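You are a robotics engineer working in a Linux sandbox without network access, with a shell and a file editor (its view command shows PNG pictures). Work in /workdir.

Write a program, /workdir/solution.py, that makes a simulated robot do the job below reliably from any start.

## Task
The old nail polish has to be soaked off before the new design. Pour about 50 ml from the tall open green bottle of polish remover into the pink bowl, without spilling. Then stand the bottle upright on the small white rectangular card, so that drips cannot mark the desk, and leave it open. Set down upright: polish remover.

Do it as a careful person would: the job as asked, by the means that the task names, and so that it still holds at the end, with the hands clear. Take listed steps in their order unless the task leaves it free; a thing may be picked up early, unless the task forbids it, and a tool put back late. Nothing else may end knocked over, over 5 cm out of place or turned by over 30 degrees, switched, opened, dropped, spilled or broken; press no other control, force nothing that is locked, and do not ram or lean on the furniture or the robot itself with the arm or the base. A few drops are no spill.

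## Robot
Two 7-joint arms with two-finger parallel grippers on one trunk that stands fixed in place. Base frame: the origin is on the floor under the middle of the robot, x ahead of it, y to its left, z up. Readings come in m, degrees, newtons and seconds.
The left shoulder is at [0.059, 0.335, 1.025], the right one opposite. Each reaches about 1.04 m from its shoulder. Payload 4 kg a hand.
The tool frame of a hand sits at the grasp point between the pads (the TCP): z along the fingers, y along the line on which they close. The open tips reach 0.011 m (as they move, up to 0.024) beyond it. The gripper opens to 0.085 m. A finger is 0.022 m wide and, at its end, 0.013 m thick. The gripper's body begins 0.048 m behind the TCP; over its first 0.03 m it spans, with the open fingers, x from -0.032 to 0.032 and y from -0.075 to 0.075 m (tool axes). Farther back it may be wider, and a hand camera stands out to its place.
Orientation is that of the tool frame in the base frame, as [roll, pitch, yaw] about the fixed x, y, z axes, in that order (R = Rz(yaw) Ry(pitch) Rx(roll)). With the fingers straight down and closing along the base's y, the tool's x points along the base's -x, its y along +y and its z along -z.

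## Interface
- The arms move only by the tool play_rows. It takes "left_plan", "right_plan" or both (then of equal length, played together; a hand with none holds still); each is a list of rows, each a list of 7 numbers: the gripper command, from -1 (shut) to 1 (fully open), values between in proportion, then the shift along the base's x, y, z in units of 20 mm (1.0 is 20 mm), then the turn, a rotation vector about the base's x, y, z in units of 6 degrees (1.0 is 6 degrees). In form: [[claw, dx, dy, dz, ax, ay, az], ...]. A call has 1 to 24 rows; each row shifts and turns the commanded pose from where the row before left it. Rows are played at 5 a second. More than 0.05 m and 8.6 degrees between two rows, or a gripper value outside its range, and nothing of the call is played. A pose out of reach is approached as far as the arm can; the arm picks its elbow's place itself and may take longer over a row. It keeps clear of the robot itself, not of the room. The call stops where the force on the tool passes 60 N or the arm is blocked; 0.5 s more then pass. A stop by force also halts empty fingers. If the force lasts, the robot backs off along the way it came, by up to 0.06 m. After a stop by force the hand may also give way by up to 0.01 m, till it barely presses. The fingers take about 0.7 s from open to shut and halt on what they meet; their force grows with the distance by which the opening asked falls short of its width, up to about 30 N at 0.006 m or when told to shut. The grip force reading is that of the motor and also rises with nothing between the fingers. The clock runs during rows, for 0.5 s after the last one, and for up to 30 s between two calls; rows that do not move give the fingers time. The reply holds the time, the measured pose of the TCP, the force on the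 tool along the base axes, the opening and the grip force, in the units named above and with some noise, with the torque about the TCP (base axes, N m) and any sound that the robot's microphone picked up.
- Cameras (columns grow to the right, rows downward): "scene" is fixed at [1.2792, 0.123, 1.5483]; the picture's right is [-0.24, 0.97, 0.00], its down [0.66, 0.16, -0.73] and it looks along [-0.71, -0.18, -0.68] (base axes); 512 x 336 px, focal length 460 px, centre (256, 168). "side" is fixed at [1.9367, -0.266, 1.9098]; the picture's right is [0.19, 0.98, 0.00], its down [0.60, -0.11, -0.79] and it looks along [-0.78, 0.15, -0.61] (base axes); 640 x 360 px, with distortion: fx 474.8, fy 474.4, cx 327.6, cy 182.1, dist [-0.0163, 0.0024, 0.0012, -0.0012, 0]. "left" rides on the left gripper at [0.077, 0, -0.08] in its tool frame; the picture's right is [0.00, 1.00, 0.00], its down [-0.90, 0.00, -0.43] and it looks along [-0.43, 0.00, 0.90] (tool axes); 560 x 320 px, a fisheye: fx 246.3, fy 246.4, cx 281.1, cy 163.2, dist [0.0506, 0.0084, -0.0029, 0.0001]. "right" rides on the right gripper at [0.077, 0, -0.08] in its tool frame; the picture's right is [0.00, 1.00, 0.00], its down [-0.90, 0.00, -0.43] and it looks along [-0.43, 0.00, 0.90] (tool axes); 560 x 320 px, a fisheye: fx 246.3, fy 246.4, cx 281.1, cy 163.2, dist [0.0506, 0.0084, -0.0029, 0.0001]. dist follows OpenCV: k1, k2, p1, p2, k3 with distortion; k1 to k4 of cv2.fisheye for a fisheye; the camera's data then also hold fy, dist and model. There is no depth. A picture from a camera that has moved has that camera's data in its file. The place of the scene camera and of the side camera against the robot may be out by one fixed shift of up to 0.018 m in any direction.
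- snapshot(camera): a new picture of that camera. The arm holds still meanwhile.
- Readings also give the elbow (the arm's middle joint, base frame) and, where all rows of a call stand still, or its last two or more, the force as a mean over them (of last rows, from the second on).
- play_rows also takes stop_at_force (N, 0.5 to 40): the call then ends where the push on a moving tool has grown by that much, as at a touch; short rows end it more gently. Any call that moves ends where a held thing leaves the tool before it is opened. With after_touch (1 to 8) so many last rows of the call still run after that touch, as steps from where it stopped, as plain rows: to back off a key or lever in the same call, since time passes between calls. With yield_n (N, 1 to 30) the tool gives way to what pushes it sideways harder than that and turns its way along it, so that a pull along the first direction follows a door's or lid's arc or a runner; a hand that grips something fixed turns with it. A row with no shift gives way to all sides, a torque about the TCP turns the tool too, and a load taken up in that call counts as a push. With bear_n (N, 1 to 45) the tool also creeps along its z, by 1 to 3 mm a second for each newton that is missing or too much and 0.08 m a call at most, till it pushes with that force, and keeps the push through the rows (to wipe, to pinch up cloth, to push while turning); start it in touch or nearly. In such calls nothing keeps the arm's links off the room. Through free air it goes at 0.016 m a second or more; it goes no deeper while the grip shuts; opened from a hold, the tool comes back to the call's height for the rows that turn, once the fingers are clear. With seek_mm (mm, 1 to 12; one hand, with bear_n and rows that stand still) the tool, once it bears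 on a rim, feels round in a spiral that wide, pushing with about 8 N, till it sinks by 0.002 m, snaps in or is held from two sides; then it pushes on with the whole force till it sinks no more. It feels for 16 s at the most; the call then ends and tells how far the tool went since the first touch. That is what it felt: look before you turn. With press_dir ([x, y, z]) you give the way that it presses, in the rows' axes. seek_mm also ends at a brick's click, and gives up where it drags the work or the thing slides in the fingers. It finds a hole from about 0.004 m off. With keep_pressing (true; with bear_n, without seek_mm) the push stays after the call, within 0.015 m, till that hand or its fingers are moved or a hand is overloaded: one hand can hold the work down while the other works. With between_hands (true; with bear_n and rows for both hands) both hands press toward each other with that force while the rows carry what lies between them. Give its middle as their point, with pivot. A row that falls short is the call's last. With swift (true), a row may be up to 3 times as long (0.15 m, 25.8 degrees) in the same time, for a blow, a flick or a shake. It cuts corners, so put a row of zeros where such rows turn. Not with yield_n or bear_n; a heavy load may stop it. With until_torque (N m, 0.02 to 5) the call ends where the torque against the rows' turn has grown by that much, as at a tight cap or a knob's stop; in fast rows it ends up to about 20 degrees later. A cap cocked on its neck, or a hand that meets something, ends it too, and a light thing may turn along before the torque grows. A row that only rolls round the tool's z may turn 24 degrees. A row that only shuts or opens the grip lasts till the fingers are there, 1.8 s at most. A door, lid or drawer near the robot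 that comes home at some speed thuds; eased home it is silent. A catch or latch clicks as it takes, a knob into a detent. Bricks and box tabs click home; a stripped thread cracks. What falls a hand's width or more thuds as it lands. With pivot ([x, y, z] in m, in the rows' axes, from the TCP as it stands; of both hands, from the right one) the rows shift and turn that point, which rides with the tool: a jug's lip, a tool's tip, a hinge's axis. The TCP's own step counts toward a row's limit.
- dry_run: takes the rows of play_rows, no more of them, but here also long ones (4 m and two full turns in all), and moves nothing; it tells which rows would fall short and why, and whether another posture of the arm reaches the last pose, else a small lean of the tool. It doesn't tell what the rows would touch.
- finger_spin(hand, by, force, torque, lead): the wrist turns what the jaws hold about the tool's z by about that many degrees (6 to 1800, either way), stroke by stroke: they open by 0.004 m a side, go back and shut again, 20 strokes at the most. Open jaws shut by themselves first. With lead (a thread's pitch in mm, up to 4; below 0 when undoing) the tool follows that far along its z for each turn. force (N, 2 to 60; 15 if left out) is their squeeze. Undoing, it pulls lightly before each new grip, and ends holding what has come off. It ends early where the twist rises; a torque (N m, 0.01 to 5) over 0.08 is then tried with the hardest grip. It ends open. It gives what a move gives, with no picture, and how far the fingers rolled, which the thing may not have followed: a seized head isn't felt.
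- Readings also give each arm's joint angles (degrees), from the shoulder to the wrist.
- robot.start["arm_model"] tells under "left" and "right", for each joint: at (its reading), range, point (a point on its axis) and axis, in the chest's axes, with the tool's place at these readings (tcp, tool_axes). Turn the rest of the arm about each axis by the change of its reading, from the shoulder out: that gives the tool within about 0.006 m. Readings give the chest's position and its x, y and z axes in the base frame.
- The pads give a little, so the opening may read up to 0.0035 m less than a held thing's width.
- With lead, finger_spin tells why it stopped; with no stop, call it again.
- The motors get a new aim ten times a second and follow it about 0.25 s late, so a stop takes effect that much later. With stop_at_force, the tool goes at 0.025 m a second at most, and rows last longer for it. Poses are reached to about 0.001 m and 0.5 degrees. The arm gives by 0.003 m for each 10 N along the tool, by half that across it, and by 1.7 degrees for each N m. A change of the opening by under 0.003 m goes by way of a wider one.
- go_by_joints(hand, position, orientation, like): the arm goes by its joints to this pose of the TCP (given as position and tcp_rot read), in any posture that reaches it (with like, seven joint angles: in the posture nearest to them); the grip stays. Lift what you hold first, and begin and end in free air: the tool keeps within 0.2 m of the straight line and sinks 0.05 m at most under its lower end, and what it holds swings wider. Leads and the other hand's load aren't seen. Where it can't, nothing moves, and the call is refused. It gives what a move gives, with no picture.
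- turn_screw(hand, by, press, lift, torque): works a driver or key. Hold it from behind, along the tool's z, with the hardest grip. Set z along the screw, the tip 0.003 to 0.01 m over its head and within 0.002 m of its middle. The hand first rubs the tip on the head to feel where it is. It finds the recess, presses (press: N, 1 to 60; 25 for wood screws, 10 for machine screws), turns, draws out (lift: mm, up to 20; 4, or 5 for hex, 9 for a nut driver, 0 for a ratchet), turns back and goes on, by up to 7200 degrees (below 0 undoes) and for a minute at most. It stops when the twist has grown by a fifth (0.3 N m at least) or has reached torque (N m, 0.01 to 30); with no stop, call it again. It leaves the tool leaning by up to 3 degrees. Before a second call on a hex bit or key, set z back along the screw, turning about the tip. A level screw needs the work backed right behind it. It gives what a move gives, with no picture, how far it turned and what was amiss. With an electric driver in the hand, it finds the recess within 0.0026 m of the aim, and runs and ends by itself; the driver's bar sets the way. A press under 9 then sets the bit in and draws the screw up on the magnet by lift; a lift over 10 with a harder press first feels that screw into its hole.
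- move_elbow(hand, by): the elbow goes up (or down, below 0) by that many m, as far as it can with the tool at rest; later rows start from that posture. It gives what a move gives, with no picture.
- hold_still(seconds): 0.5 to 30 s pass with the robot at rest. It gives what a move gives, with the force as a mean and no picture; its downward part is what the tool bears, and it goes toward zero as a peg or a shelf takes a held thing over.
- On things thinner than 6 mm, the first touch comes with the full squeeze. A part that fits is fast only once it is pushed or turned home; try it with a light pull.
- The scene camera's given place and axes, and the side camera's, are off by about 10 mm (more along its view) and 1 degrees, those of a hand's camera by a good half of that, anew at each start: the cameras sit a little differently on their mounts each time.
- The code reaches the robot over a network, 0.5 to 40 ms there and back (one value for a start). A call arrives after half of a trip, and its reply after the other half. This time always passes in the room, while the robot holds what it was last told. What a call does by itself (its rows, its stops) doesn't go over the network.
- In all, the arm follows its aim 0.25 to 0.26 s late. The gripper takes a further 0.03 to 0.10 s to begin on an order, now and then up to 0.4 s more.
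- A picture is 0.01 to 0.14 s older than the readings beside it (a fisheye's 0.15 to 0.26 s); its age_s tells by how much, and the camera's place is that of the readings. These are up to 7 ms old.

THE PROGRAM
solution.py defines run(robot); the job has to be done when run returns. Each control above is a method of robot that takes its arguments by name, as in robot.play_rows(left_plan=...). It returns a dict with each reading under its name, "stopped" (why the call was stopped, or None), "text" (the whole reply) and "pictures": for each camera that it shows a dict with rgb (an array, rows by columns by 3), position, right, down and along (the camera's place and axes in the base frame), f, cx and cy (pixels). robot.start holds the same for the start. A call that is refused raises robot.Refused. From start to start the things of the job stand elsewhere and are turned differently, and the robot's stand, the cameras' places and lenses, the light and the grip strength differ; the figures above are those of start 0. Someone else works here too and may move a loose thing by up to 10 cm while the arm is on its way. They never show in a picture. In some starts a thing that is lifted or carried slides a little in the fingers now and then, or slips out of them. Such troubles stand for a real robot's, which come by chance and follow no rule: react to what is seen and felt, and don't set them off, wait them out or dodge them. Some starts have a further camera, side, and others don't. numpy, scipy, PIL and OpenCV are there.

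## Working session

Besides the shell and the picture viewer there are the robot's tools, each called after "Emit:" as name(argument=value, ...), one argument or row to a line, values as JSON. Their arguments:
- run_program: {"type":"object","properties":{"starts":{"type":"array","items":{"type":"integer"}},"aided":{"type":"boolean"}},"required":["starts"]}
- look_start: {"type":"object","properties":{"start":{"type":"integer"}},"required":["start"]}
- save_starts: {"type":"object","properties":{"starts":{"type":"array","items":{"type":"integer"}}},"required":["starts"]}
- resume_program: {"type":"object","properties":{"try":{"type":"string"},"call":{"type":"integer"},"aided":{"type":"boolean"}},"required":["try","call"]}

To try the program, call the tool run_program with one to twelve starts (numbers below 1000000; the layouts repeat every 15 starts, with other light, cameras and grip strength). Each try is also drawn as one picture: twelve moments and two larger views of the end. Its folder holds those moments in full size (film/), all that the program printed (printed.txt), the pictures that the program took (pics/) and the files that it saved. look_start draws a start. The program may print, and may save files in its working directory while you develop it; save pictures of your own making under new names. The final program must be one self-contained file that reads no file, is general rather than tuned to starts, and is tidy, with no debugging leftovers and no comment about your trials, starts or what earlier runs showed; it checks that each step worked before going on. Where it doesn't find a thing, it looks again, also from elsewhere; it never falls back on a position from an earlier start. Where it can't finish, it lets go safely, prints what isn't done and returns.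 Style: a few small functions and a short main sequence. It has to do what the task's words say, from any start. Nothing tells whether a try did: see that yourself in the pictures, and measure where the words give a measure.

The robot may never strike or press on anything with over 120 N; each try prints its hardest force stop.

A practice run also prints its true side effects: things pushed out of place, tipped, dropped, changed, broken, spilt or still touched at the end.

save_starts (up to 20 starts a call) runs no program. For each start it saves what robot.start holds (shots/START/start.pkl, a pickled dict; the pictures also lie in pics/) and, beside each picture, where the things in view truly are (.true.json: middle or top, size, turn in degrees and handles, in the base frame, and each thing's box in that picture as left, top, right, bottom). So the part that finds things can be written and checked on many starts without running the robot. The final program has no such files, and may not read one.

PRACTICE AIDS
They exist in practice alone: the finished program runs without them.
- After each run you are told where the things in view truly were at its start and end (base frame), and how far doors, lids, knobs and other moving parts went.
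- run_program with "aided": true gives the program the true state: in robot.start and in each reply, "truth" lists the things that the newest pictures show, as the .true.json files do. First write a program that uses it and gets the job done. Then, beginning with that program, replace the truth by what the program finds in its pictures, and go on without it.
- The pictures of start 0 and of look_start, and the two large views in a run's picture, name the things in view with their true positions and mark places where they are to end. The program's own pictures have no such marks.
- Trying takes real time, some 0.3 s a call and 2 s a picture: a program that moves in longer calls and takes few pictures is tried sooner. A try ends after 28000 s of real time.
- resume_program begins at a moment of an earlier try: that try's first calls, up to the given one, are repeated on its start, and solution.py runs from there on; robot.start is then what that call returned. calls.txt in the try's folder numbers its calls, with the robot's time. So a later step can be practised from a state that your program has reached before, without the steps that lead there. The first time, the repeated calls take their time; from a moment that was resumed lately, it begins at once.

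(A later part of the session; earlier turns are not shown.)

Emit:
run_program(
  starts=[100,101,102,103,104,105,106,107,108,109,110,111],
)

```text
start 100: the program ran to its end; ended at 386 s after 116 calls; force stops 0; side effects: none; picture: runs/018_start100/film.png
truly, at the start (base frame, m): polish remover bottle middle [0.874, -0.301, 0.832], turned -94.0 degrees; soaking bowl middle [0.668, 0.244, 0.773], turned 2.0 degrees; colour test card middle [0.679, -0.326, 0.75], turned 13.0 degrees; top coat brush cap middle [0.678, -0.207, 0.79], turned 170.0 degrees; cotton wad middle [0.618, 0.0, 0.757]; mobile phone middle [0.645, -0.225, 0.756], turned -172.0 degrees; top coat bottle middle [0.678, -0.207, 0.78], turned 170.0 degrees; remover cap middle [0.61, -0.06, 0.759], turned -90.0 degrees; red polish brush cap middle [0.737, 0.057, 0.796], turned -165.0 degrees; clear palette dish middle [0.682, 0.089, 0.756], turned 161.0 degrees; coral polish brush cap middle [0.735, -0.002, 0.791], turned 180.0 degrees; base coat brush cap middle [0.745, 0.133, 0.794], turned -174.0 degrees; dotting tool middle [0.652, -0.092, 0.753], turned 65.0 degrees; white polish brush cap middle [0.738, -0.06, 0.792], turned 180.0 degrees; red glitter pot lid middle [0.729, -0.188, 0.763], turned -90.0 degrees; red polish bottle middle [0.737, 0.057, 0.775], turned -165.0 degrees
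truly, at the end (base frame, m): polish remover bottle middle [0.682, -0.325, 0.833], turned -167.0 degrees; soaking bowl middle [0.668, 0.244, 0.773], turned 2.0 degrees; colour test card middle [0.679, -0.326, 0.75], turned 13.0 degrees; top coat brush cap middle [0.678, -0.207, 0.79], turned 170.0 degrees; mobile phone middle [0.645, -0.225, 0.756], turned -172.0 degrees; top coat bottle middle [0.678, -0.207, 0.78], turned 170.0 degrees; red glitter pot lid middle [0.729, -0.188, 0.763], turned -90.0 degrees; cotton ball middle [0.754, -0.18, 0.764]; electric nail file middle [0.605, 0.471, 0.76], turned -90.0 degrees; cotton ball bag middle [0.86, -0.223, 0.778]; dotting tool middle [0.652, -0.092, 0.753], turned 65.0 degrees; used cotton swab middle [0.674, -0.104, 0.753], turned 75.0 degrees; fan rotor middle [0.695, 0.768, 0.818], turned to -0.0 degrees (shut 0.0, open 360.0); clean cotton swab middle [0.66, 0.438, 0.753], turned -98.0 degrees; white polish brush cap middle [0.738, -0.06, 0.792], turned 180.0 degrees; nail drying fan middle [0.695, 0.767, 0.81], turned -90.0 degrees
truly, parts that move: fan rotor turns from 0 (shut) to 360 (open) degrees: -0 at the start, -0 to -0 on the way, -0 at the end; fan switch slides from 0 (shut) to 14 (open) mm: 0 at the start, 0 to 0 on the way, 0 at the end; sanding bit turns from 0 (shut) to 360 (open) degrees: 0 at the start, 0 to 0 on the way, 0 at the end; mouse wheel turns from 0 (shut) to 360 (open) degrees: 0 at the start, 0 to 0 on the way, 0 at the end; red rhinestone lid turns from 0 (shut) to 110 (open) degrees: -0 at the start, -0 to -0 on the way, -0 at the end; silver rhinestone lid turns from 0 (shut) to 110 (open) degrees: -0 at the start, -0 to -0 on the way, -0 at the end; blue rhinestone lid turns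 from 0 (shut) to 110 (open) degrees: -0 at the start, -0 to -0 on the way, -0 at the end; phone wake button slides from 0 (shut) to 1 (open) mm: -0 at the start, -0 to -0 on the way, -0 at the end
Poured 48 ml; the open bottle stands on the card.

start 101: the program ran to its end; ended at 397 s after 117 calls; force stops 0; side effects: none; picture: runs/018_start101/film.png
truly, at the start (base frame, m): polish remover bottle middle [0.782, -0.348, 0.832], turned 9.0 degrees; soaking bowl middle [0.656, 0.188, 0.773], turned -92.0 degrees; colour test card middle [0.617, -0.362, 0.75], turned -18.0 degrees; base coat brush cap middle [0.745, 0.083, 0.794], turned -174.0 degrees; red polish brush cap middle [0.737, 0.007, 0.796], turned -165.0 degrees; cotton wad middle [0.618, -0.05, 0.757]; clear palette dish middle [0.682, 0.039, 0.756], turned 161.0 degrees; coral polish brush cap middle [0.735, -0.052, 0.791], turned 180.0 degrees; base coat bottle middle [0.745, 0.083, 0.778], turned -174.0 degrees; remover cap middle [0.61, -0.11, 0.759], turned -90.0 degrees; red polish bottle middle [0.737, 0.007, 0.775], turned -165.0 degrees; silver glitter pot lid middle [0.75, 0.041, 0.764], turned -90.0 degrees; white polish brush cap middle [0.738, -0.11, 0.792], turned 180.0 degrees; coral polish bottle middle [0.735, -0.052, 0.776], turned 180.0 degrees; liner brush middle [0.696, -0.067, 0.753], turned 120.0 degrees; white polish bottle middle [0.738, -0.11, 0.775], turned 180.0 degrees
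truly, at the end (base frame, m): polish remover bottle middle [0.617, -0.365, 0.833], turned -19.0 degrees; soaking bowl middle [0.656, 0.188, 0.773], turned -92.0 degrees; colour test card middle [0.617, -0.362, 0.75], turned -18.0 degrees; top coat brush cap middle [0.678, -0.257, 0.79], turned 170.0 degrees; mobile phone middle [0.645, -0.275, 0.756], turned -172.0 degrees; top coat bottle middle [0.678, -0.257, 0.78], turned 170.0 degrees; red glitter pot lid middle [0.729, -0.238, 0.763], turned -90.0 degrees; dotting tool middle [0.652, -0.142, 0.753], turned 65.0 degrees; used cotton swab middle [0.674, -0.154, 0.753], turned 75.0 degrees; remover cap middle [0.61, -0.11, 0.759], turned -90.0 degrees; cotton ball middle [0.754, -0.23, 0.764]; white polish brush cap middle [0.738, -0.11, 0.792], turned 180.0 degrees; white polish bottle middle [0.738, -0.11, 0.775], turned 180.0 degrees; cotton wad middle [0.618, -0.05, 0.757]; liner brush middle [0.696, -0.067, 0.753], turned 120.0 degrees; coral polish brush cap middle [0.735, -0.052, 0.791], turned 180.0 degrees
truly, parts that move: fan rotor turns from 0 (shut) to 360 (open) degrees: -0 at the start, -0 to -0 on the way, -0 at the end; fan switch slides from 0 (shut) to 14 (open) mm: 0 at the start, 0 to 0 on the way, 0 at the end; electric file switch slides from 0 (shut) to 9 (open) mm: 0 at the start, 0 to 0 on the way, 0 at the end; sanding bit turns from 0 (shut) to 360 (open) degrees: 0 at the start, 0 to 0 on the way, 0 at the end; mouse wheel turns from 0 (shut) to 360 (open) degrees: 0 at the start, 0 to 0 on the way, 0 at the end; red rhinestone lid turns from 0 (shut) to 110 (open) degrees: -0 at the start, -0 to -0 on the way, -0 at the end; silver rhinestone lid turns from 0 (shut) to 110 (open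) degrees: -0 at the start, -0 to -0 on the way, -0 at the end
Poured 48 ml; the open bottle stands on the card.

start 102: the program ran to its end; ended at 362 s after 105 calls; force stops 0; side effects: none; picture: runs/018_start102/film.png
truly, at the start (base frame, m): polish remover bottle middle [0.827, -0.325, 0.832], turned 135.0 degrees; soaking bowl middle [0.69, 0.3, 0.773], turned -90.0 degrees; colour test card middle [0.682, -0.328, 0.75], turned -169.0 degrees; base coat brush cap middle [0.795, 0.133, 0.794], turned -174.0 degrees; cotton wad middle [0.668, 0.0, 0.757]; clear palette dish middle [0.732, 0.089, 0.756], turned 161.0 degrees; red polish brush cap middle [0.787, 0.057, 0.796], turned -165.0 degrees; sanding bit middle [0.655, 0.394, 0.76], turned to 0.0 degrees (shut 0.0, open 360.0); base coat bottle middle [0.795, 0.133, 0.778], turned -174.0 degrees; remover cap middle [0.66, -0.06, 0.759], turned -90.0 degrees; coral polish brush cap middle [0.785, -0.002, 0.791], turned 180.0 degrees; red polish bottle middle [0.787, 0.057, 0.775], turned -165.0 degrees; silver glitter pot lid middle [0.8, 0.091, 0.764], turned -90.0 degrees; black-footed practice nail middle [0.787, 0.335, 0.767], turned 14.0 degrees; coral polish bottle middle [0.785, -0.002, 0.776], turned 180.0 degrees; liner brush middle [0.746, -0.017, 0.753], turned 120.0 degrees
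truly, at the end (base frame, m): polish remover bottle middle [0.68, -0.328, 0.833], turned -175.0 degrees; soaking bowl middle [0.69, 0.3, 0.773], turned -90.0 degrees; colour test card middle [0.682, -0.328, 0.75], turned -169.0 degrees; top coat brush cap middle [0.728, -0.207, 0.79], turned 170.0 degrees; mobile phone middle [0.695, -0.225, 0.756], turned -172.0 degrees; top coat bottle middle [0.728, -0.207, 0.78], turned 170.0 degrees; red glitter pot lid middle [0.779, -0.188, 0.763], turned -90.0 degrees; cotton ball middle [0.804, -0.18, 0.764]; electric file switch middle [0.655, 0.495, 0.772], slid to 0.0 (shut 0.0, open 0.009); electric nail file middle [0.655, 0.471, 0.76], turned -90.0 degrees; toothpick middle [0.68, -0.109, 0.751], turned 62.0 degrees; dotting tool middle [0.702, -0.092, 0.753], turned 65.0 degrees; cotton ball bag middle [0.91, -0.223, 0.778]; dial middle [0.04, 0.63, 0.908], turned to 0.0 degrees (shut 0.0, open 355.0); used cotton swab middle [0.724, -0.104, 0.753], turned 75.0 degrees; kitchen timer middle [0.04, 0.63, 0.877], turned -10.0 degrees
truly, parts that move: sanding bit turns from 0 (shut) to 360 (open) degrees: 0 at the start, 0 to 0 on the way, 0 at the end; electric file switch slides from 0 (shut) to 9 (open) mm: 0 at the start, 0 to 0 on the way, 0 at the end; dial turns from 0 (shut) to 355 (open) degrees: 0 at the start, 0 to 0 on the way, 0 at the end; mouse wheel turns from 0 (shut) to 360 (open) degrees: 0 at the start, 0 to 0 on the way, 0 at the end; red rhinestone lid turns from 0 (shut) to 110 (open) degrees: -0 at the start, -0 to -0 on the way, -0 at the end; silver rhinestone lid turns from 0 (shut) to 110 (open) degrees: -0 at the start, -0 to -0 on the way, -0 at the end; phone wake button slides from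 0 (shut) to 1 (open) mm: -0 at the start, -0 to -0 on the way, -0 at the end
Poured 52 ml; the open bottle stands on the card.

start 103: the program ran to its end; ended at 374 s after 106 calls; force stops 0; side effects: none; picture: runs/018_start103/film.png
truly, at the start (base frame, m): polish remover bottle middle [0.764, -0.186, 0.832], turned -94.0 degrees; soaking bowl middle [0.681, 0.222, 0.773], turned -110.0 degrees; colour test card middle [0.85, -0.37, 0.75], turned -113.0 degrees; cotton wad middle [0.668, -0.05, 0.757]; base coat brush cap middle [0.795, 0.083, 0.794], turned -174.0 degrees
truly, at the end (base frame, m): polish remover bottle middle [0.853, -0.37, 0.833], turned -115.0 degrees; soaking bowl middle [0.681, 0.222, 0.773], turned -110.0 degrees; colour test card middle [0.85, -0.37, 0.75], turned -113.0 degrees; top coat brush cap middle [0.728, -0.257, 0.79], turned 170.0 degrees; top coat bottle middle [0.728, -0.257, 0.78], turned 170.0 degrees; cotton ball bag middle [0.91, -0.273, 0.778]; mobile phone middle [0.695, -0.275, 0.756], turned -172.0 degrees; red glitter pot lid middle [0.779, -0.238, 0.763], turned -90.0 degrees; cotton ball middle [0.804, -0.23, 0.764]; red rhinestone lid middle [1.021, -0.313, 0.765], turned to -0.0 degrees (shut 0.0, open 110.0); silver rhinestone lid middle [1.055, -0.313, 0.765], turned to -0.0 degrees (shut 0.0, open 110.0); rhinestone case middle [1.055, -0.31, 0.757], turned -90.0 degrees; used cotton swab middle [0.724, -0.154, 0.753], turned 75.0 degrees; white polish brush cap middle [0.788, -0.11, 0.792], turned 180.0 degrees; computer mouse middle [0.898, -0.132, 0.8], turned -106.0 degrees; blue rhinestone lid middle [1.089, -0.313, 0.765], turned to -0.0 degrees (shut 0.0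, open 110.0)
truly, parts that move: dial turns from 0 (shut) to 355 (open) degrees: 0 at the start, 0 to 0 on the way, 0 at the end; fan rotor turns from 0 (shut) to 360 (open) degrees: -0 at the start, -0 to -0 on the way, -0 at the end; electric file switch slides from 0 (shut) to 9 (open) mm: 0 at the start, 0 to 0 on the way, 0 at the end; mouse wheel turns from 0 (shut) to 360 (open) degrees: 0 at the start, 0 to 0 on the way, 0 at the end; sanding bit turns from 0 (shut) to 360 (open) degrees: 0 at the start, 0 to 0 on the way, 0 at the end; red rhinestone lid turns from 0 (shut) to 110 (open) degrees: -0 at the start, -0 to -0 on the way, -0 at the end; silver rhinestone lid turns from 0 (shut) to 110 (open) degrees: -0 at the start, -0 to -0 on the way, -0 at the end; blue rhinestone lid turns from 0 (shut) to 110 (open) degrees: -0 at the start, -0 to -0 on the way, -0 at the end
Poured 49 ml; the open bottle stands on the card.

start 104: the program ran to its end; ended at 361 s after 107 calls; force stops 0; side effects: none; picture: runs/018_start104/film.png
truly, at the start (base frame, m): polish remover bottle middle [0.714, -0.136, 0.832], turned -94.0 degrees; soaking bowl middle [0.635, 0.327, 0.773], turned 175.0 degrees; colour test card middle [0.862, -0.316, 0.75], turned -46.0 degrees; base coat brush cap middle [0.745, 0.133, 0.794], turned -174.0 degrees; clear palette dish middle [0.682, 0.089, 0.756], turned 161.0 degrees; red polish brush cap middle [0.737, 0.057, 0.796], turned -165.0 degrees; cotton wad middle [0.618, 0.0, 0.757]; base coat bottle middle [0.745, 0.133, 0.778], turned -174.0 degrees; silver glitter pot lid middle [0.75, 0.091, 0.764], turned -90.0 degrees; coral polish brush cap middle [0.735, -0.002, 0.791], turned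 180.0 degrees; red polish bottle middle [0.737, 0.057, 0.775], turned -165.0 degrees; black-footed practice nail middle [0.737, 0.335, 0.767], turned 14.0 degrees; remover cap middle [0.61, -0.06, 0.759], turned -90.0 degrees; clean cotton swab middle [0.66, 0.438, 0.753], turned -98.0 degrees; coral polish bottle middle [0.735, -0.002, 0.776], turned 180.0 degrees; electric nail file middle [0.605, 0.471, 0.76], turned -90.0 degrees
truly, at the end (base frame, m): polish remover bottle middle [0.862, -0.314, 0.833], turned 140.0 degrees; soaking bowl middle [0.635, 0.327, 0.773], turned 175.0 degrees; colour test card middle [0.862, -0.316, 0.75], turned -46.0 degrees; cotton ball bag middle [0.86, -0.223, 0.778]; top coat brush cap middle [0.678, -0.207, 0.79], turned 170.0 degrees; red rhinestone lid middle [0.971, -0.263, 0.765], turned to -0.0 degrees (shut 0.0, open 110.0); top coat bottle middle [0.678, -0.207, 0.78], turned 170.0 degrees; red glitter pot lid middle [0.729, -0.188, 0.763], turned -90.0 degrees; cotton ball middle [0.754, -0.18, 0.764]; silver rhinestone lid middle [1.005, -0.263, 0.765], turned to -0.0 degrees (shut 0.0, open 110.0); mobile phone middle [0.645, -0.225, 0.756], turned -172.0 degrees; rhinestone case middle [1.005, -0.26, 0.757], turned -90.0 degrees; blue rhinestone lid middle [1.039, -0.263, 0.765], turned to -0.0 degrees (shut 0.0, open 110.0); electric nail file middle [0.605, 0.471, 0.76], turned -90.0 degrees; computer mouse middle [0.848, -0.082, 0.8], turned -106.0 degrees; white polish brush cap middle [0.738, -0.06, 0.792], turned 180.0 degrees
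truly, parts that move: fan rotor turns from 0 (shut) to 360 (open) degrees: -0 at the start, -0 to -0 on the way, -0 at the end; fan switch slides from 0 (shut) to 14 (open) mm: 0 at the start, 0 to 0 on the way, 0 at the end; mouse wheel turns from 0 (shut) to 360 (open) degrees: 0 at the start, 0 to 0 on the way, 0 at the end; electric file switch slides from 0 (shut) to 9 (open) mm: 0 at the start, 0 to 0 on the way, 0 at the end; laptop lid turns from 0 (shut) to 125 (open) degrees: -0 at the start, -0 to -0 on the way, -0 at the end; red rhinestone lid turns from 0 (shut) to 110 (open) degrees: -0 at the start, -0 to -0 on the way, -0 at the end; silver rhinestone lid turns from 0 (shut) to 110 (open) degrees: -0 at the start, -0 to -0 on the way, -0 at the end; blue rhinestone lid turns from 0 (shut) to 110 (open) degrees: -0 at the start, -0 to -0 on the way, -0 at the end
Poured 49 ml; the open bottle stands on the card.

start 105: the program ran to its end; ended at 444 s after 137 calls; force stops 0; side effects: none; picture: runs/018_start105/film.png
truly, at the start (base frame, m): polish remover bottle middle [0.714, -0.136, 0.832], turned -94.0 degrees; soaking bowl middle [0.64, 0.3, 0.773], turned -90.0 degrees; colour test card middle [0.832, -0.325, 0.75], turned -83.0 degrees; top coat brush cap middle [0.678, -0.207, 0.79], turned 170.0 degrees; mobile phone middle [0.645, -0.225, 0.756], turned -172.0 degrees; top coat bottle middle [0.678, -0.207, 0.78], turned 170.0 degrees; remover cap middle [0.61, -0.06, 0.759], turned -90.0 degrees; dotting tool middle [0.652, -0.092, 0.753], turned 65.0 degrees; red glitter pot lid middle [0.729, -0.188, 0.763], turned -90.0 degrees; used cotton swab middle [0.674, -0.104, 0.753], turned 75.0 degrees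; cotton ball middle [0.754, -0.18, 0.764]; white polish brush cap middle [0.738, -0.06, 0.792], turned 180.0 degrees; cotton wad middle [0.618, 0.0, 0.757]; white polish bottle middle [0.738, -0.06, 0.775], turned 180.0 degrees; coral polish brush cap middle [0.735, -0.002, 0.791], turned 180.0 degrees; liner brush middle [0.696, -0.017, 0.753], turned 120.0 degrees
truly, at the end (base frame, m): polish remover bottle middle [0.84, -0.331, 0.833], turned 123.0 degrees; soaking bowl middle [0.64, 0.3, 0.773], turned -90.0 degrees; colour test card middle [0.832, -0.325, 0.75], turned -83.0 degrees; cotton ball bag middle [0.86, -0.223, 0.778]; top coat brush cap middle [0.678, -0.207, 0.79], turned 170.0 degrees; top coat bottle middle [0.678, -0.207, 0.78], turned 170.0 degrees; red glitter pot lid middle [0.729, -0.188, 0.763], turned -90.0 degrees; cotton ball middle [0.754, -0.18, 0.764]; mobile phone middle [0.645, -0.225, 0.756], turned -172.0 degrees; red rhinestone lid middle [0.971, -0.263, 0.765], turned to -0.0 degrees (shut 0.0, open 110.0); silver rhinestone lid middle [1.005, -0.263, 0.765], turned to -0.0 degrees (shut 0.0, open 110.0); rhinestone case middle [1.005, -0.26, 0.757], turned -90.0 degrees; electric nail file middle [0.605, 0.471, 0.76], turned -90.0 degrees; blue rhinestone lid middle [1.039, -0.263, 0.765], turned to -0.0 degrees (shut 0.0, open 110.0); computer mouse middle [0.848, -0.082, 0.8], turned -106.0 degrees; white polish brush cap middle [0.738, -0.06, 0.792], turned 180.0 degrees
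truly, parts that move: fan rotor turns from 0 (shut) to 360 (open) degrees: -0 at the start, -0 to -0 on the way, -0 at the end; fan switch slides from 0 (shut) to 14 (open) mm: 0 at the start, 0 to 0 on the way, 0 at the end; mouse wheel turns from 0 (shut) to 360 (open) degrees: 0 at the start, 0 to 0 on the way, 0 at the end; sanding bit turns from 0 (shut) to 360 (open) degrees: 0 at the start, 0 to 0 on the way, 0 at the end; red rhinestone lid turns from 0 (shut) to 110 (open) degrees: -0 at the start, -0 to -0 on the way, -0 at the end; silver rhinestone lid turns from 0 (shut) to 110 (open) degrees: -0 at the start, -0 to -0 on the way, -0 at the end; blue rhinestone lid turns from 0 (shut) to 110 (open) degrees: -0 at the start, -0 to -0 on the way, -0 at the end
Poured 50 ml; the open bottle stands on the card.

start 106: the program ran to its end; ended at 366 s after 106 calls; force stops 0; side effects: none; picture: runs/018_start106/film.png
truly, at the start (base frame, m): polish remover bottle middle [0.714, -0.086, 0.832], turned -94.0 degrees; soaking bowl middle [0.64, 0.35, 0.773], turned -90.0 degrees; colour test card middle [0.784, -0.278, 0.75], turned -10.0 degrees; cotton wad middle [0.618, 0.05, 0.757]; top coat brush cap middle [0.678, -0.157, 0.79], turned 170.0 degrees; base coat brush cap middle [0.745, 0.183, 0.794], turned -174.0 degrees; clear palette dish middle [0.682, 0.139, 0.756], turned 161.0 degrees; mobile phone middle [0.645, -0.175, 0.756], turned -172.0 degrees; red polish brush cap middle [0.737, 0.107, 0.796], turned -165.0 degrees; remover cap middle [0.61, -0.01, 0.759], turned -90.0 degrees; top coat bottle middle [0.678, -0.157, 0.78], turned 170.0 degrees
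truly, at the end (base frame, m): polish remover bottle middle [0.787, -0.279, 0.833], turned 174.0 degrees; soaking bowl middle [0.64, 0.35, 0.773], turned -90.0 degrees; colour test card middle [0.784, -0.278, 0.75], turned -10.0 degrees; top coat brush cap middle [0.678, -0.157, 0.79], turned 170.0 degrees; top coat bottle middle [0.678, -0.157, 0.78], turned 170.0 degrees; cotton ball bag middle [0.86, -0.173, 0.778]; mobile phone middle [0.645, -0.175, 0.756], turned -172.0 degrees; red glitter pot lid middle [0.729, -0.138, 0.763], turned -90.0 degrees; cotton ball middle [0.754, -0.13, 0.764]; electric nail file middle [0.605, 0.521, 0.76], turned -90.0 degrees; red rhinestone lid middle [0.971, -0.213, 0.765], turned to -0.0 degrees (shut 0.0, open 110.0); sanding bit middle [0.605, 0.444, 0.76], turned to 0.0 degrees (shut 0.0, open 360.0); silver rhinestone lid middle [1.005, -0.213, 0.765], turned to -0.0 degrees (shut 0.0, open 110.0); rhinestone case middle [1.005, -0.21, 0.757], turned -90.0 degrees; clean cotton swab middle [0.66, 0.488, 0.753], turned -98.0 degrees; used cotton swab middle [0.674, -0.054, 0.753], turned 75.0 degrees
truly, parts that move: sanding bit turns from 0 (shut) to 360 (open) degrees: 0 at the start, 0 to 0 on the way, 0 at the end; fan rotor turns from 0 (shut) to 360 (open) degrees: -0 at the start, -0 to -0 on the way, -0 at the end; mouse wheel turns from 0 (shut) to 360 (open) degrees: 0 at the start, 0 to 0 on the way, 0 at the end; red rhinestone lid turns from 0 (shut) to 110 (open) degrees: -0 at the start, -0 to -0 on the way, -0 at the end; silver rhinestone lid turns from 0 (shut) to 110 (open) degrees: -0 at the start, -0 to -0 on the way, -0 at the end; blue rhinestone lid turns from 0 (shut) to 110 (open) degrees: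 -0 at the start, -0 to -0 on the way, -0 at the end
Poured 48 ml; the open bottle stands on the card.

start 107: the program ran to its end; ended at 466 s after 136 calls; force stops 0; side effects: none; picture: runs/018_start107/film.png
truly, at the start (base frame, m): polish remover bottle middle [0.681, -0.326, 0.832], turned 102.0 degrees; soaking bowl middle [0.68, 0.28, 0.773], turned 163.0 degrees; colour test card middle [0.929, -0.301, 0.75], turned -91.0 degrees; cotton wad middle [0.668, 0.0, 0.757]; remover cap middle [0.66, -0.06, 0.759], turned -90.0 degrees
truly, at the end (base frame, m): polish remover bottle middle [0.926, -0.303, 0.833], turned 44.0 degrees; soaking bowl middle [0.68, 0.28, 0.773], turned 163.0 degrees; colour test card middle [0.929, -0.301, 0.75], turned -91.0 degrees; cotton ball bag middle [0.91, -0.223, 0.778]; top coat brush cap middle [0.728, -0.207, 0.79], turned 170.0 degrees; red rhinestone lid middle [1.021, -0.263, 0.765], turned to -0.0 degrees (shut 0.0, open 110.0); top coat bottle middle [0.728, -0.207, 0.78], turned 170.0 degrees; red glitter pot lid middle [0.779, -0.188, 0.763], turned -90.0 degrees; cotton ball middle [0.804, -0.18, 0.764]; silver rhinestone lid middle [1.055, -0.263, 0.765], turned to -0.0 degrees (shut 0.0, open 110.0); mobile phone middle [0.695, -0.225, 0.756], turned -172.0 degrees; rhinestone case middle [1.055, -0.26, 0.757], turned -90.0 degrees; blue rhinestone lid middle [1.089, -0.263, 0.765], turned to -0.0 degrees (shut 0.0, open 110.0); computer mouse middle [0.898, -0.082, 0.8], turned -106.0 degrees; white polish brush cap middle [0.788, -0.06, 0.792], turned 180.0 degrees; used cotton swab middle [0.724, -0.104, 0.753], turned 75.0 degrees
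truly, parts that move: dial turns from 0 (shut) to 355 (open) degrees: 0 at the start, 0 to 0 on the way, 0 at the end; electric file switch slides from 0 (shut) to 9 (open) mm: 0 at the start, 0 to 0 on the way, 0 at the end; sanding bit turns from 0 (shut) to 360 (open) degrees: 0 at the start, 0 to 0 on the way, 0 at the end; laptop lid turns from 0 (shut) to 125 (open) degrees: -0 at the start, -0 to -0 on the way, -0 at the end; red rhinestone lid turns from 0 (shut) to 110 (open) degrees: -0 at the start, -0 to -0 on the way, -0 at the end; silver rhinestone lid turns from 0 (shut) to 110 (open) degrees: -0 at the start, -0 to -0 on the way, -0 at the end; blue rhinestone lid turns from 0 (shut) to 110 (open) degrees: -0 at the start, -0 to -0 on the way, -0 at the end; mouse wheel turns from 0 (shut) to 360 (open) degrees: 0 at the start, 0 to 0 on the way, 0 at the end
Poured 49 ml; the open bottle stands on the card.

start 108: the program ran to its end; ended at 358 s after 105 calls; force stops 0; side effects: none; picture: runs/018_start108/film.png
truly, at the start (base frame, m): polish remover bottle middle [0.764, -0.186, 0.832], turned -94.0 degrees; soaking bowl middle [0.69, 0.25, 0.773], turned -90.0 degrees; colour test card middle [0.826, -0.351, 0.75], turned 98.0 degrees; remover cap middle [0.66, -0.11, 0.759], turned -90.0 degrees; top coat brush cap middle [0.728, -0.257, 0.79], turned 170.0 degrees; cotton wad middle [0.668, -0.05, 0.757]; sanding bit middle [0.655, 0.344, 0.76], turned to 0.0 degrees (shut 0.0, open 360.0)
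truly, at the end (base frame, m): polish remover bottle middle [0.826, -0.352, 0.833], turned 119.0 degrees; soaking bowl middle [0.69, 0.25, 0.773], turned -90.0 degrees; colour test card middle [0.826, -0.351, 0.75], turned 98.0 degrees; top coat brush cap middle [0.728, -0.257, 0.79], turned 170.0 degrees; top coat bottle middle [0.728, -0.257, 0.78], turned 170.0 degrees; mobile phone middle [0.695, -0.275, 0.756], turned -172.0 degrees; red glitter pot lid middle [0.779, -0.238, 0.763], turned -90.0 degrees; cotton ball bag middle [0.91, -0.273, 0.778]; cotton ball middle [0.804, -0.23, 0.764]; red rhinestone lid middle [1.021, -0.313, 0.765], turned to -0.0 degrees (shut 0.0, open 110.0); used cotton swab middle [0.724, -0.154, 0.753], turned 75.0 degrees; dotting tool middle [0.702, -0.142, 0.753], turned 65.0 degrees; white polish brush cap middle [0.788, -0.11, 0.792], turned 180.0 degrees; silver rhinestone lid middle [1.055, -0.313, 0.765], turned to -0.0 degrees (shut 0.0, open 110.0); computer mouse middle [0.898, -0.132, 0.8], turned -106.0 degrees; rhinestone case middle [1.055, -0.31, 0.757], turned -90.0 degrees
truly, parts that move: sanding bit turns from 0 (shut) to 360 (open) degrees: 0 at the start, 0 to 0 on the way, 0 at the end; dial turns from 0 (shut) to 355 (open) degrees: 0 at the start, 0 to 0 on the way, 0 at the end; fan rotor turns from 0 (shut) to 360 (open) degrees: -0 at the start, -0 to -0 on the way, -0 at the end; electric file switch slides from 0 (shut) to 9 (open) mm: 0 at the start, 0 to 0 on the way, 0 at the end; mouse wheel turns from 0 (shut) to 360 (open) degrees: 0 at the start, 0 to 0 on the way, 0 at the end; red rhinestone lid turns from 0 (shut) to 110 (open) degrees: -0 at the start, -0 to -0 on the way, -0 at the end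; silver rhinestone lid turns from 0 (shut) to 110 (open) degrees: -0 at the start, -0 to -0 on the way, -0 at the end
Poured 50 ml; the open bottle stands on the card.

start 109: the program ran to its end; ended at 373 s after 111 calls; force stops 0; side effects: none; picture: runs/018_start109/film.png
truly, at the start (base frame, m): polish remover bottle middle [0.764, -0.136, 0.832], turned -94.0 degrees; soaking bowl middle [0.69, 0.3, 0.773], turned -90.0 degrees; colour test card middle [0.862, -0.321, 0.75], turned -70.0 degrees; top coat brush cap middle [0.728, -0.207, 0.79], turned 170.0 degrees; mobile phone middle [0.695, -0.225, 0.756], turned -172.0 degrees; top coat bottle middle [0.728, -0.207, 0.78], turned 170.0 degrees; remover cap middle [0.66, -0.06, 0.759], turned -90.0 degrees; dotting tool middle [0.702, -0.092, 0.753], turned 65.0 degrees; used cotton swab middle [0.724, -0.104, 0.753], turned 75.0 degrees; red glitter pot lid middle [0.779, -0.188, 0.763], turned -90.0 degrees
truly, at the end (base frame, m): polish remover bottle middle [0.864, -0.323, 0.833], turned 124.0 degrees; soaking bowl middle [0.69, 0.3, 0.773], turned -90.0 degrees; colour test card middle [0.862, -0.321, 0.75], turned -70.0 degrees; top coat brush cap middle [0.728, -0.207, 0.79], turned 170.0 degrees; cotton ball bag middle [0.91, -0.223, 0.778]; top coat bottle middle [0.728, -0.207, 0.78], turned 170.0 degrees; mobile phone middle [0.695, -0.225, 0.756], turned -172.0 degrees; red glitter pot lid middle [0.779, -0.188, 0.763], turned -90.0 degrees; cotton ball middle [0.804, -0.18, 0.764]; red rhinestone lid middle [1.021, -0.263, 0.765], turned to -0.0 degrees (shut 0.0, open 110.0); silver rhinestone lid middle [1.055, -0.263, 0.765], turned to -0.0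 degrees (shut 0.0, open 110.0); rhinestone case middle [1.055, -0.26, 0.757], turned -90.0 degrees; electric file switch middle [0.655, 0.495, 0.772], slid to 0.0 (shut 0.0, open 0.009); blue rhinestone lid middle [1.089, -0.263, 0.765], turned to -0.0 degrees (shut 0.0, open 110.0); electric nail file middle [0.655, 0.471, 0.76], turned -90.0 degrees; computer mouse middle [0.898, -0.082, 0.8], turned -106.0 degrees
truly, parts that move: electric file switch slides from 0 (shut) to 9 (open) mm: 0 at the start, 0 to 0 on the way, 0 at the end; dial turns from 0 (shut) to 355 (open) degrees: 0 at the start, 0 to 0 on the way, 0 at the end; sanding bit turns from 0 (shut) to 360 (open) degrees: 0 at the start, 0 to 0 on the way, 0 at the end; mouse wheel turns from 0 (shut) to 360 (open) degrees: 0 at the start, 0 to 0 on the way, 0 at the end; red rhinestone lid turns from 0 (shut) to 110 (open) degrees: -0 at the start, -0 to -0 on the way, -0 at the end; silver rhinestone lid turns from 0 (shut) to 110 (open) degrees: -0 at the start, -0 to -0 on the way, -0 at the end; blue rhinestone lid turns from 0 (shut) to 110 (open) degrees: -0 at the start, -0 to -0 on the way, -0 at the end
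Poured 50 ml; the open bottle stands on the card.

start 110: the program ran to its end; ended at 370 s after 107 calls; force stops 0; side effects: none; picture: runs/018_start110/film.png
truly, at the start (base frame, m): polish remover bottle middle [0.814, -0.136, 0.832], turned -94.0 degrees; soaking bowl middle [0.74, 0.3, 0.773], turned -90.0 degrees; colour test card middle [0.854, -0.316, 0.75], turned -90.0 degrees
truly, at the end (base frame, m): polish remover bottle middle [0.856, -0.314, 0.833], turned -111.0 degrees; soaking bowl middle [0.74, 0.3, 0.773], turned -90.0 degrees; colour test card middle [0.854, -0.316, 0.75], turned -90.0 degrees; top coat brush cap middle [0.778, -0.206, 0.79], turned 170.0 degrees; top coat bottle middle [0.778, -0.206, 0.78], turned 170.0 degrees; mobile phone middle [0.745, -0.225, 0.756], turned -172.0 degrees; red glitter pot lid middle [0.829, -0.188, 0.763], turned -90.0 degrees; cotton ball bag middle [0.96, -0.223, 0.778]; cotton ball middle [0.854, -0.18, 0.764]; dial middle [0.09, 0.63, 0.908], turned to 0.0 degrees (shut 0.0, open 355.0); kitchen timer middle [0.09, 0.63, 0.877], turned -10.0 degrees; red rhinestone lid middle [1.071, -0.263, 0.765], turned to -0.0 degrees (shut 0.0, open 110.0); used cotton swab middle [0.774, -0.103, 0.753], turned 75.0 degrees; dotting tool middle [0.752, -0.092, 0.753], turned 65.0 degrees; white polish brush cap middle [0.839, -0.06, 0.792], turned 180.0 degrees; silver rhinestone lid middle [1.105, -0.263, 0.765], turned to -0.0 degrees (shut 0.0, open 110.0)
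truly, parts that move: dial turns from 0 (shut) to 355 (open) degrees: 0 at the start, 0 to 0 on the way, 0 at the end; electric file switch slides from 0 (shut) to 9 (open) mm: 0 at the start, 0 to 0 on the way, 0 at the end; mouse wheel turns from 0 (shut) to 360 (open) degrees: 0 at the start, 0 to 0 on the way, 0 at the end; sanding bit turns from 0 (shut) to 360 (open) degrees: 0 at the start, 0 to 0 on the way, 0 at the end; red rhinestone lid turns from 0 (shut) to 110 (open) degrees: -0 at the start, -0 to -0 on the way, -0 at the end; silver rhinestone lid turns from 0 (shut) to 110 (open) degrees: -0 at the start, -0 to -0 on the way, -0 at the end
Poured 48 ml; the open bottle stands on the card.

start 111: the program ran to its end; ended at 421 s after 132 calls; force stops 0; side effects: none; picture: runs/018_start111/film.png
truly, at the start (base frame, m): polish remover bottle middle [0.869, -0.262, 0.832], turned 94.0 degrees; soaking bowl middle [0.629, 0.322, 0.773], turned 109.0 degrees; colour test card middle [0.766, -0.274, 0.75], turned -38.0 degrees; cotton wad middle [0.618, 0.05, 0.757]; remover cap middle [0.61, -0.01, 0.759], turned -90.0 degrees; base coat brush cap middle [0.745, 0.183, 0.794], turned -174.0 degrees; red polish brush cap middle [0.737, 0.107, 0.796], turned -165.0 degrees; clear palette dish middle [0.682, 0.139, 0.756], turned 161.0 degrees; top coat brush cap middle [0.678, -0.156, 0.79], turned 170.0 degrees; coral polish brush cap middle [0.735, 0.048, 0.791], turned 180.0 degrees; mobile phone middle [0.645, -0.175, 0.756], turned -172.0 degrees; top coat bottle middle [0.678, -0.156, 0.78], turned 170.0 degrees; base coat bottle middle [0.745, 0.183, 0.778], turned -174.0 degrees; red polish bottle middle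 [0.737, 0.107, 0.775], turned -165.0 degrees
truly, at the end (base frame, m): polish remover bottle middle [0.77, -0.274, 0.833], turned -44.0 degrees; soaking bowl middle [0.629, 0.322, 0.773], turned 109.0 degrees; colour test card middle [0.766, -0.274, 0.75], turned -38.0 degrees; top coat brush cap middle [0.678, -0.156, 0.79], turned 170.0 degrees; top coat bottle middle [0.678, -0.156, 0.78], turned 170.0 degrees; mobile phone middle [0.645, -0.175, 0.756], turned -172.0 degrees; cotton ball bag middle [0.86, -0.173, 0.778]; red glitter pot lid middle [0.729, -0.138, 0.763], turned -90.0 degrees; cotton ball middle [0.754, -0.13, 0.764]; electric nail file middle [0.605, 0.521, 0.76], turned -90.0 degrees; red rhinestone lid middle [0.971, -0.213, 0.765], turned to -0.0 degrees (shut 0.0, open 110.0); sanding bit middle [0.605, 0.444, 0.76], turned to 0.0 degrees (shut 0.0, open 360.0); silver rhinestone lid middle [1.005, -0.213, 0.765], turned to -0.0 degrees (shut 0.0, open 110.0); used cotton swab middle [0.674, -0.053, 0.753], turned 75.0 degrees; clean cotton swab middle [0.66, 0.488, 0.753], turned -98.0 degrees; dotting tool middle [0.652, -0.042, 0.753], turned 65.0 degrees
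truly, parts that move: sanding bit turns from 0 (shut) to 360 (open) degrees: 0 at the start, 0 to 0 on the way, 0 at the end; fan rotor turns from 0 (shut) to 360 (open) degrees: -0 at the start, -0 to -0 on the way, -0 at the end; mouse wheel turns from 0 (shut) to 360 (open) degrees: 0 at the start, 0 to 0 on the way, 0 at the end; red rhinestone lid turns from 0 (shut) to 110 (open) degrees: -0 at the start, -0 to -0 on the way, -0 at the end; silver rhinestone lid turns from 0 (shut) to 110 (open) degrees: -0 at the start, -0 to -0 on the way, -0 at the end; blue rhinestone lid turns from 0 (shut) to 110 (open) degrees: -0 at the start, -0 to -0 on the way, -0 at the end
Poured 52 ml; the open bottle stands on the card.
```

View /workdir/runs/018_start105/film.png

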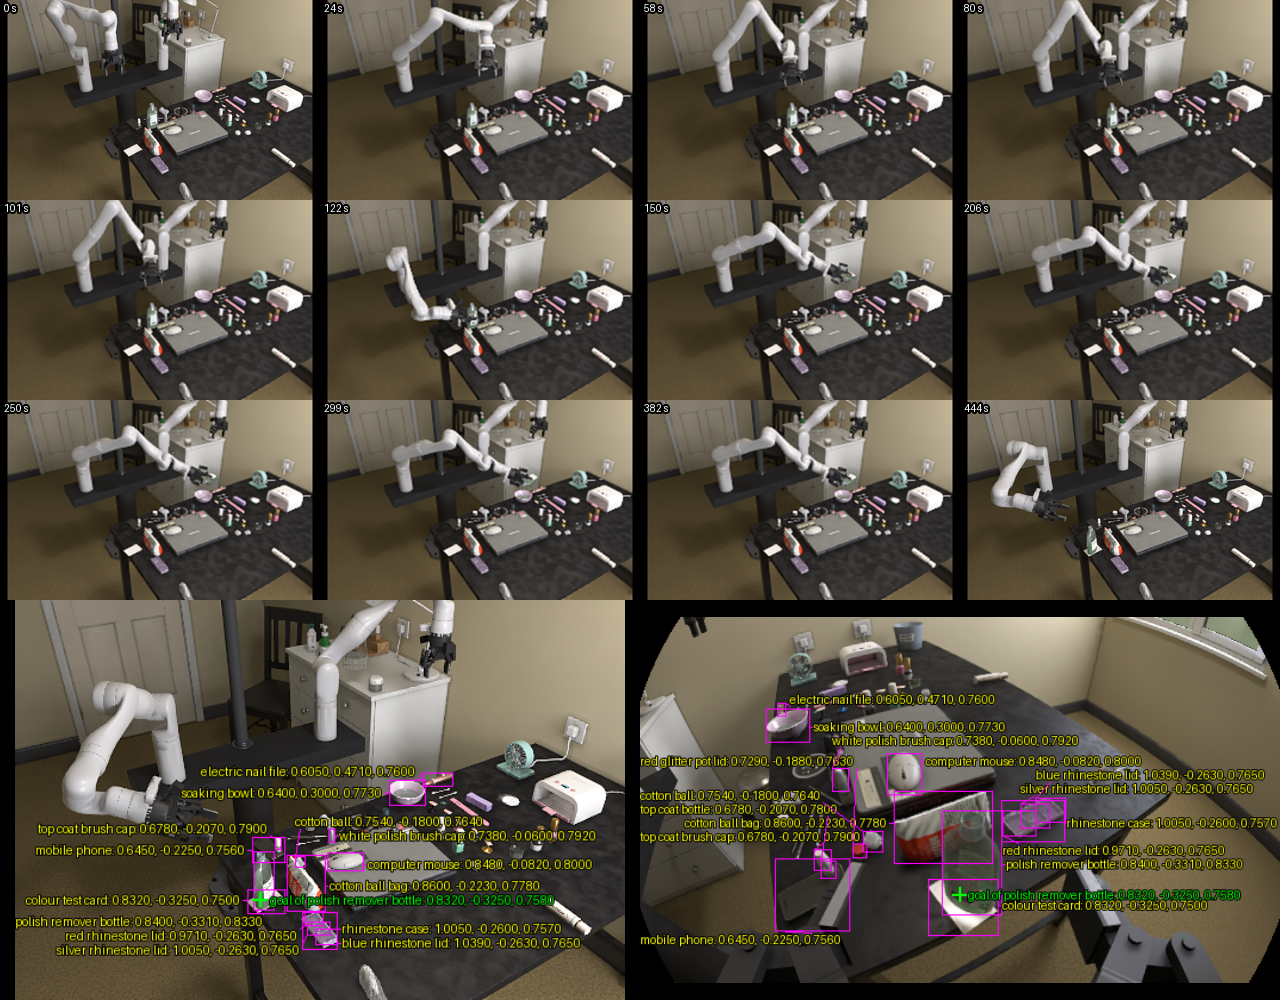

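View /workdir/runs/018_start107/film.png

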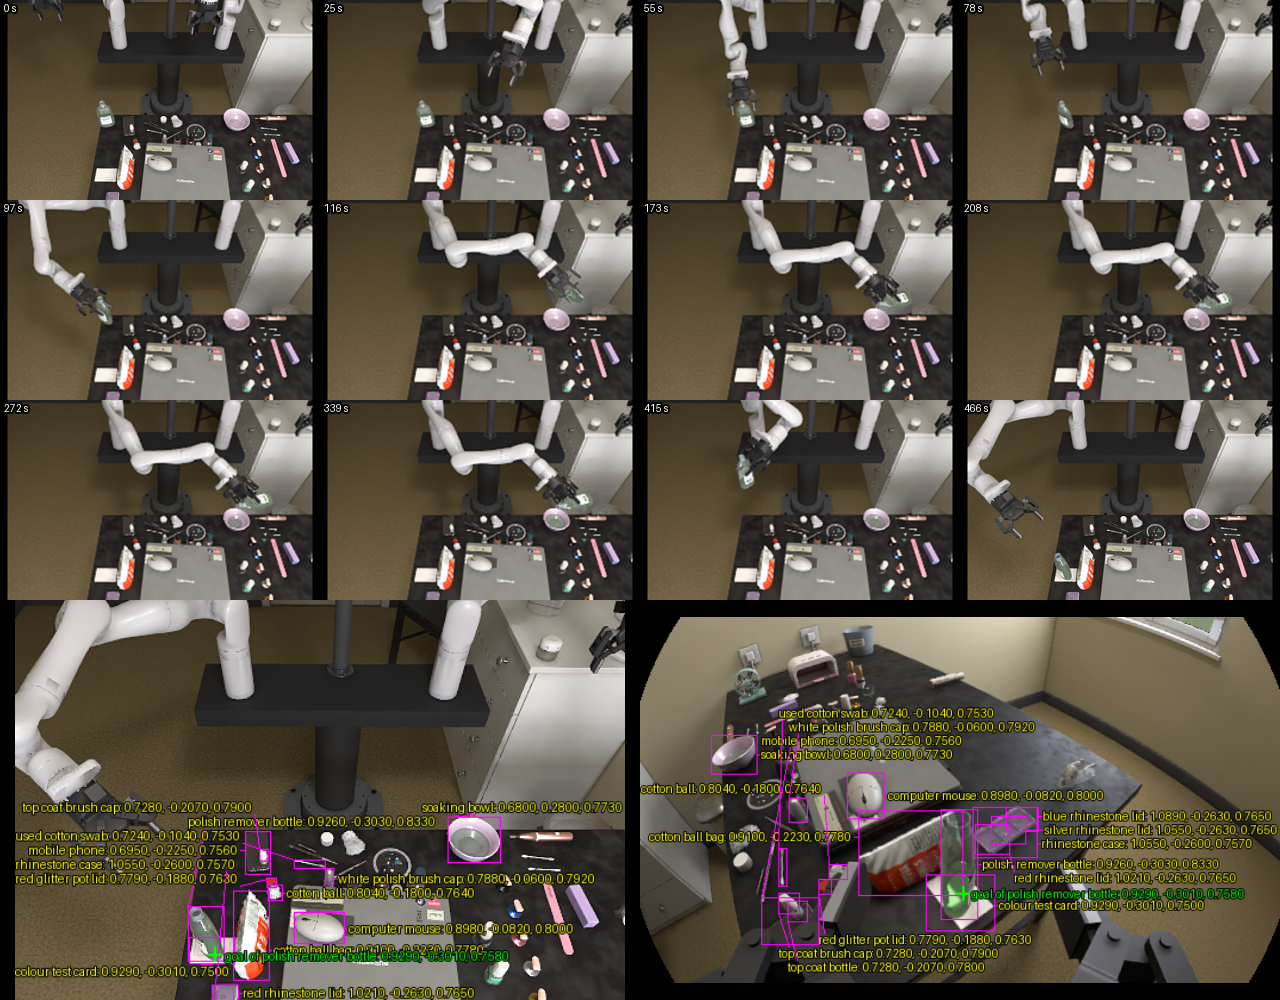

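```bash
cd /workdir; ls runs/018_start105 runs/018_start105/pics runs/018_start105/film; for s in 105 107 111; do echo == $s; cut -c1-150 runs/018_start$s/calls.txt | tail -75 | awk '{print substr($0,1,130)}' | head -0; done; head -30 runs/018_start105/calls.txt | cut -c1-200
```

```text
runs/018_start105:
calls.txt
film
film.png
pics
printed.txt
solution.py

runs/018_start105/film:
00_0s.png
01_24s.png
02_58s.png
03_80s.png
04_101s.png
05_122s.png
06_150s.png
07_206s.png
08_250s.png
09_299s.png
10_382s.png
11_444s.png

runs/018_start105/pics:
000_left.json
000_left.png
000_right.json
000_right.png
000_scene.json
000_scene.png
000_side.json
000_side.png
006_right.json
006_right.png
008_right.json
008_right.png
011_right.json
011_right.png
013_right.json
013_right.png
019_right.json
019_right.png
023_right.json
023_right.png
026_right.json
026_right.png
028_right.json
028_right.png
031_right.json
031_right.png
035_right.json
035_right.png
038_right.json
038_right.png
040_right.json
040_right.png
043_right.json
043_right.png
047_right.json
047_right.png
050_right.json
050_right.png
052_right.json
052_right.png
055_right.json
055_right.png
057_right.json
057_right.png
061_right.json
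061_right.png
063_right.json
063_right.png
066_right.json
066_right.png
071_right.json
071_right.png
077_right.json
077_right.png
083_right.json
083_right.png
090_right.json
090_right.png
096_right.json
096_right.png
102_right.json
102_right.png
108_right.json
108_right.png
114_right.json
114_right.png
119_right.json
119_right.png
125_right.json
125_right.png
127_right.json
127_right.png
132_right.json
132_right.png
135_right.json
135_right.png
141_right.json
141_right.png
144_right.json
144_right.png
146_right.json
146_right.png
150_right.json
150_right.png
153_right.json
153_right.png
156_right.json
156_right.png
159_right.json
159_right.png
165_right.json
165_right.png
167_right.json
167_right.png
169_right.json
169_right.png
== 105
== 107
== 111
1 4.9 s play_rows
2 7.0 s play_rows
3 14.1 s go_by_joints
4 14.2 s snapshot
5 18.8 s play_rows
6 18.8 s snapshot
7 24.4 s play_rows
8 24.4 s snapshot
9 28.1 s play_rows
10 28.1 s snapshot
11 38.0 s go_by_joints
12 51.4 s play_rows
13 52.1 s play_rows
14 52.2 s snapshot
15 58.4 s play_rows
16 61.1 s play_rows
17 61.2 s snapshot
18 65.5 s play_rows
19 65.5 s snapshot
20 70.1 s play_rows
21 70.2 s snapshot
22 73.5 s play_rows
23 73.5 s snapshot
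24 79.6 s play_rows
25 82.6 s play_rows
26 82.6 s snapshot
27 86.9 s play_rows
28 86.9 s snapshot
29 91.6 s play_rows
30 91.6 s snapshot
```

```bash
cd /workdir; cat runs/018_start105/calls.txt | awk '{printf "%s:%s:%s  ", $1,$2,substr($4,1,5)}'; echo; cat runs/018_start105/pics/019_right.json; echo; python - <<'EOF'
from PIL import Image, ImageDraw
import glob
fs=sorted(glob.glob('/workdir/runs/018_start105/pics/*_right.png'))
def mont(fs,out,cols=4,w=420):
    h=w*320//560
    im=Image.new('RGB',(cols*w,((len(fs)+cols-1)//cols)*h))
    for i,f in enumerate(fs):
        a=Image.open(f).convert('RGB').resize((w,h)); ImageDraw.Draw(a).text((4,4),f.split('/')[-1],fill='yellow'); im.paste(a,((i%cols)*w,(i//cols)*h))
    im.save(out)
mont(fs[:20],'/workdir/pics/a.png')
mont(fs[-12:],'/workdir/pics/b.png')
EOF
```

```text
1:4.9:play_  2:7.0:play_  3:14.1:go_by  4:14.2:snaps  5:18.8:play_  6:18.8:snaps  7:24.4:play_  8:24.4:snaps  9:28.1:play_  10:28.1:snaps  11:38.0:go_by  12:51.4:play_  13:52.1:play_  14:52.2:snaps  15:58.4:play_  16:61.1:play_  17:61.2:snaps  18:65.5:play_  19:65.5:snaps  20:70.1:play_  21:70.2:snaps  22:73.5:play_  23:73.5:snaps  24:79.6:play_  25:82.6:play_  26:82.6:snaps  27:86.9:play_  28:86.9:snaps  29:91.6:play_  30:91.6:snaps  31:95.0:play_  32:95.0:snaps  33:101.2:play_  34:104.0:play_  35:104.0:snaps  36:108.3:play_  37:108.3:snaps  38:112.8:play_  39:112.9:snaps  40:116.0:play_  41:116.0:snaps  42:119.2:play_  43:119.2:snaps  44:122.2:play_  45:124.8:play_  46:124.8:snaps  47:127.5:play_  48:127.5:snaps  49:133.1:play_  50:133.2:snaps  51:140.4:play_  52:141.3:play_  53:145.7:play_  54:145.7:snaps  55:150.4:play_  56:180.9:hold_  57:186.5:hold_  58:186.5:snaps  59:190.2:play_  60:194.8:hold_  61:196.7:play_  62:202.2:hold_  63:202.3:snaps  64:206.4:play_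  65:210.9:hold_  66:212.9:play_  67:218.4:hold_  68:218.4:snaps  69:221.8:play_  70:226.4:hold_  71:228.1:play_  72:233.6:hold_  73:233.7:snaps  74:238.6:play_  75:243.1:hold_  76:244.8:play_  77:250.4:hold_  78:250.4:snaps  79:254.9:play_  80:259.5:hold_  81:261.4:play_  82:267.0:hold_  83:267.0:snaps  84:270.9:play_  85:274.5:hold_  86:276.5:play_  87:282.0:hold_  88:282.1:snaps  89:286.1:play_  90:288.3:hold_  91:290.1:play_  92:295.6:hold_  93:295.6:snaps  94:299.5:play_  95:301.4:hold_  96:303.1:play_  97:308.7:hold_  98:308.7:snaps  99:314.1:play_  100:314.2:snaps  101:319.2:play_  102:320.8:play_  103:325.1:play_  104:325.2:snaps  105:330.1:play_  106:335.6:hold_  107:335.7:snaps  108:340.9:play_  109:342.1:hold_  110:344.0:play_  111:349.6:hold_  112:349.6:snaps  113:382.2:hold_  114:382.2:snaps  115:388.5:play_  116:388.5:snaps  117:394.4:play_  118:400.1:play_  119:400.8:play_  120:400.8:snaps  121:407.7:play_  122:407.7:snaps  123:411.4:play_  124:416.8:play_  125:416.8:snaps  126:420.9:play_  127:423.0:play_  128:423.1:snaps  129:427.3:play_  130:429.2:play_  131:431.8:play_  132:433.9:play_  133:434.0:snaps  134:438.9:play_  135:439.0:snaps  136:443.4:play_  137:443.5:snaps  
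{"position": [0.7054, -0.2581, 1.0804], "right": [0.9937, -0.112, -0.0041], "down": [-0.0825, -0.7071, -0.7023], "along": [0.0758, 0.6982, -0.7119], "f": 246.3, "cx": 281.1, "cy": 163.2, "fy": 246.4, "dist": [0.0506, 0.0084, -0.0029, 0.0001], "model": "fisheye", "age_s": 0.164}
```

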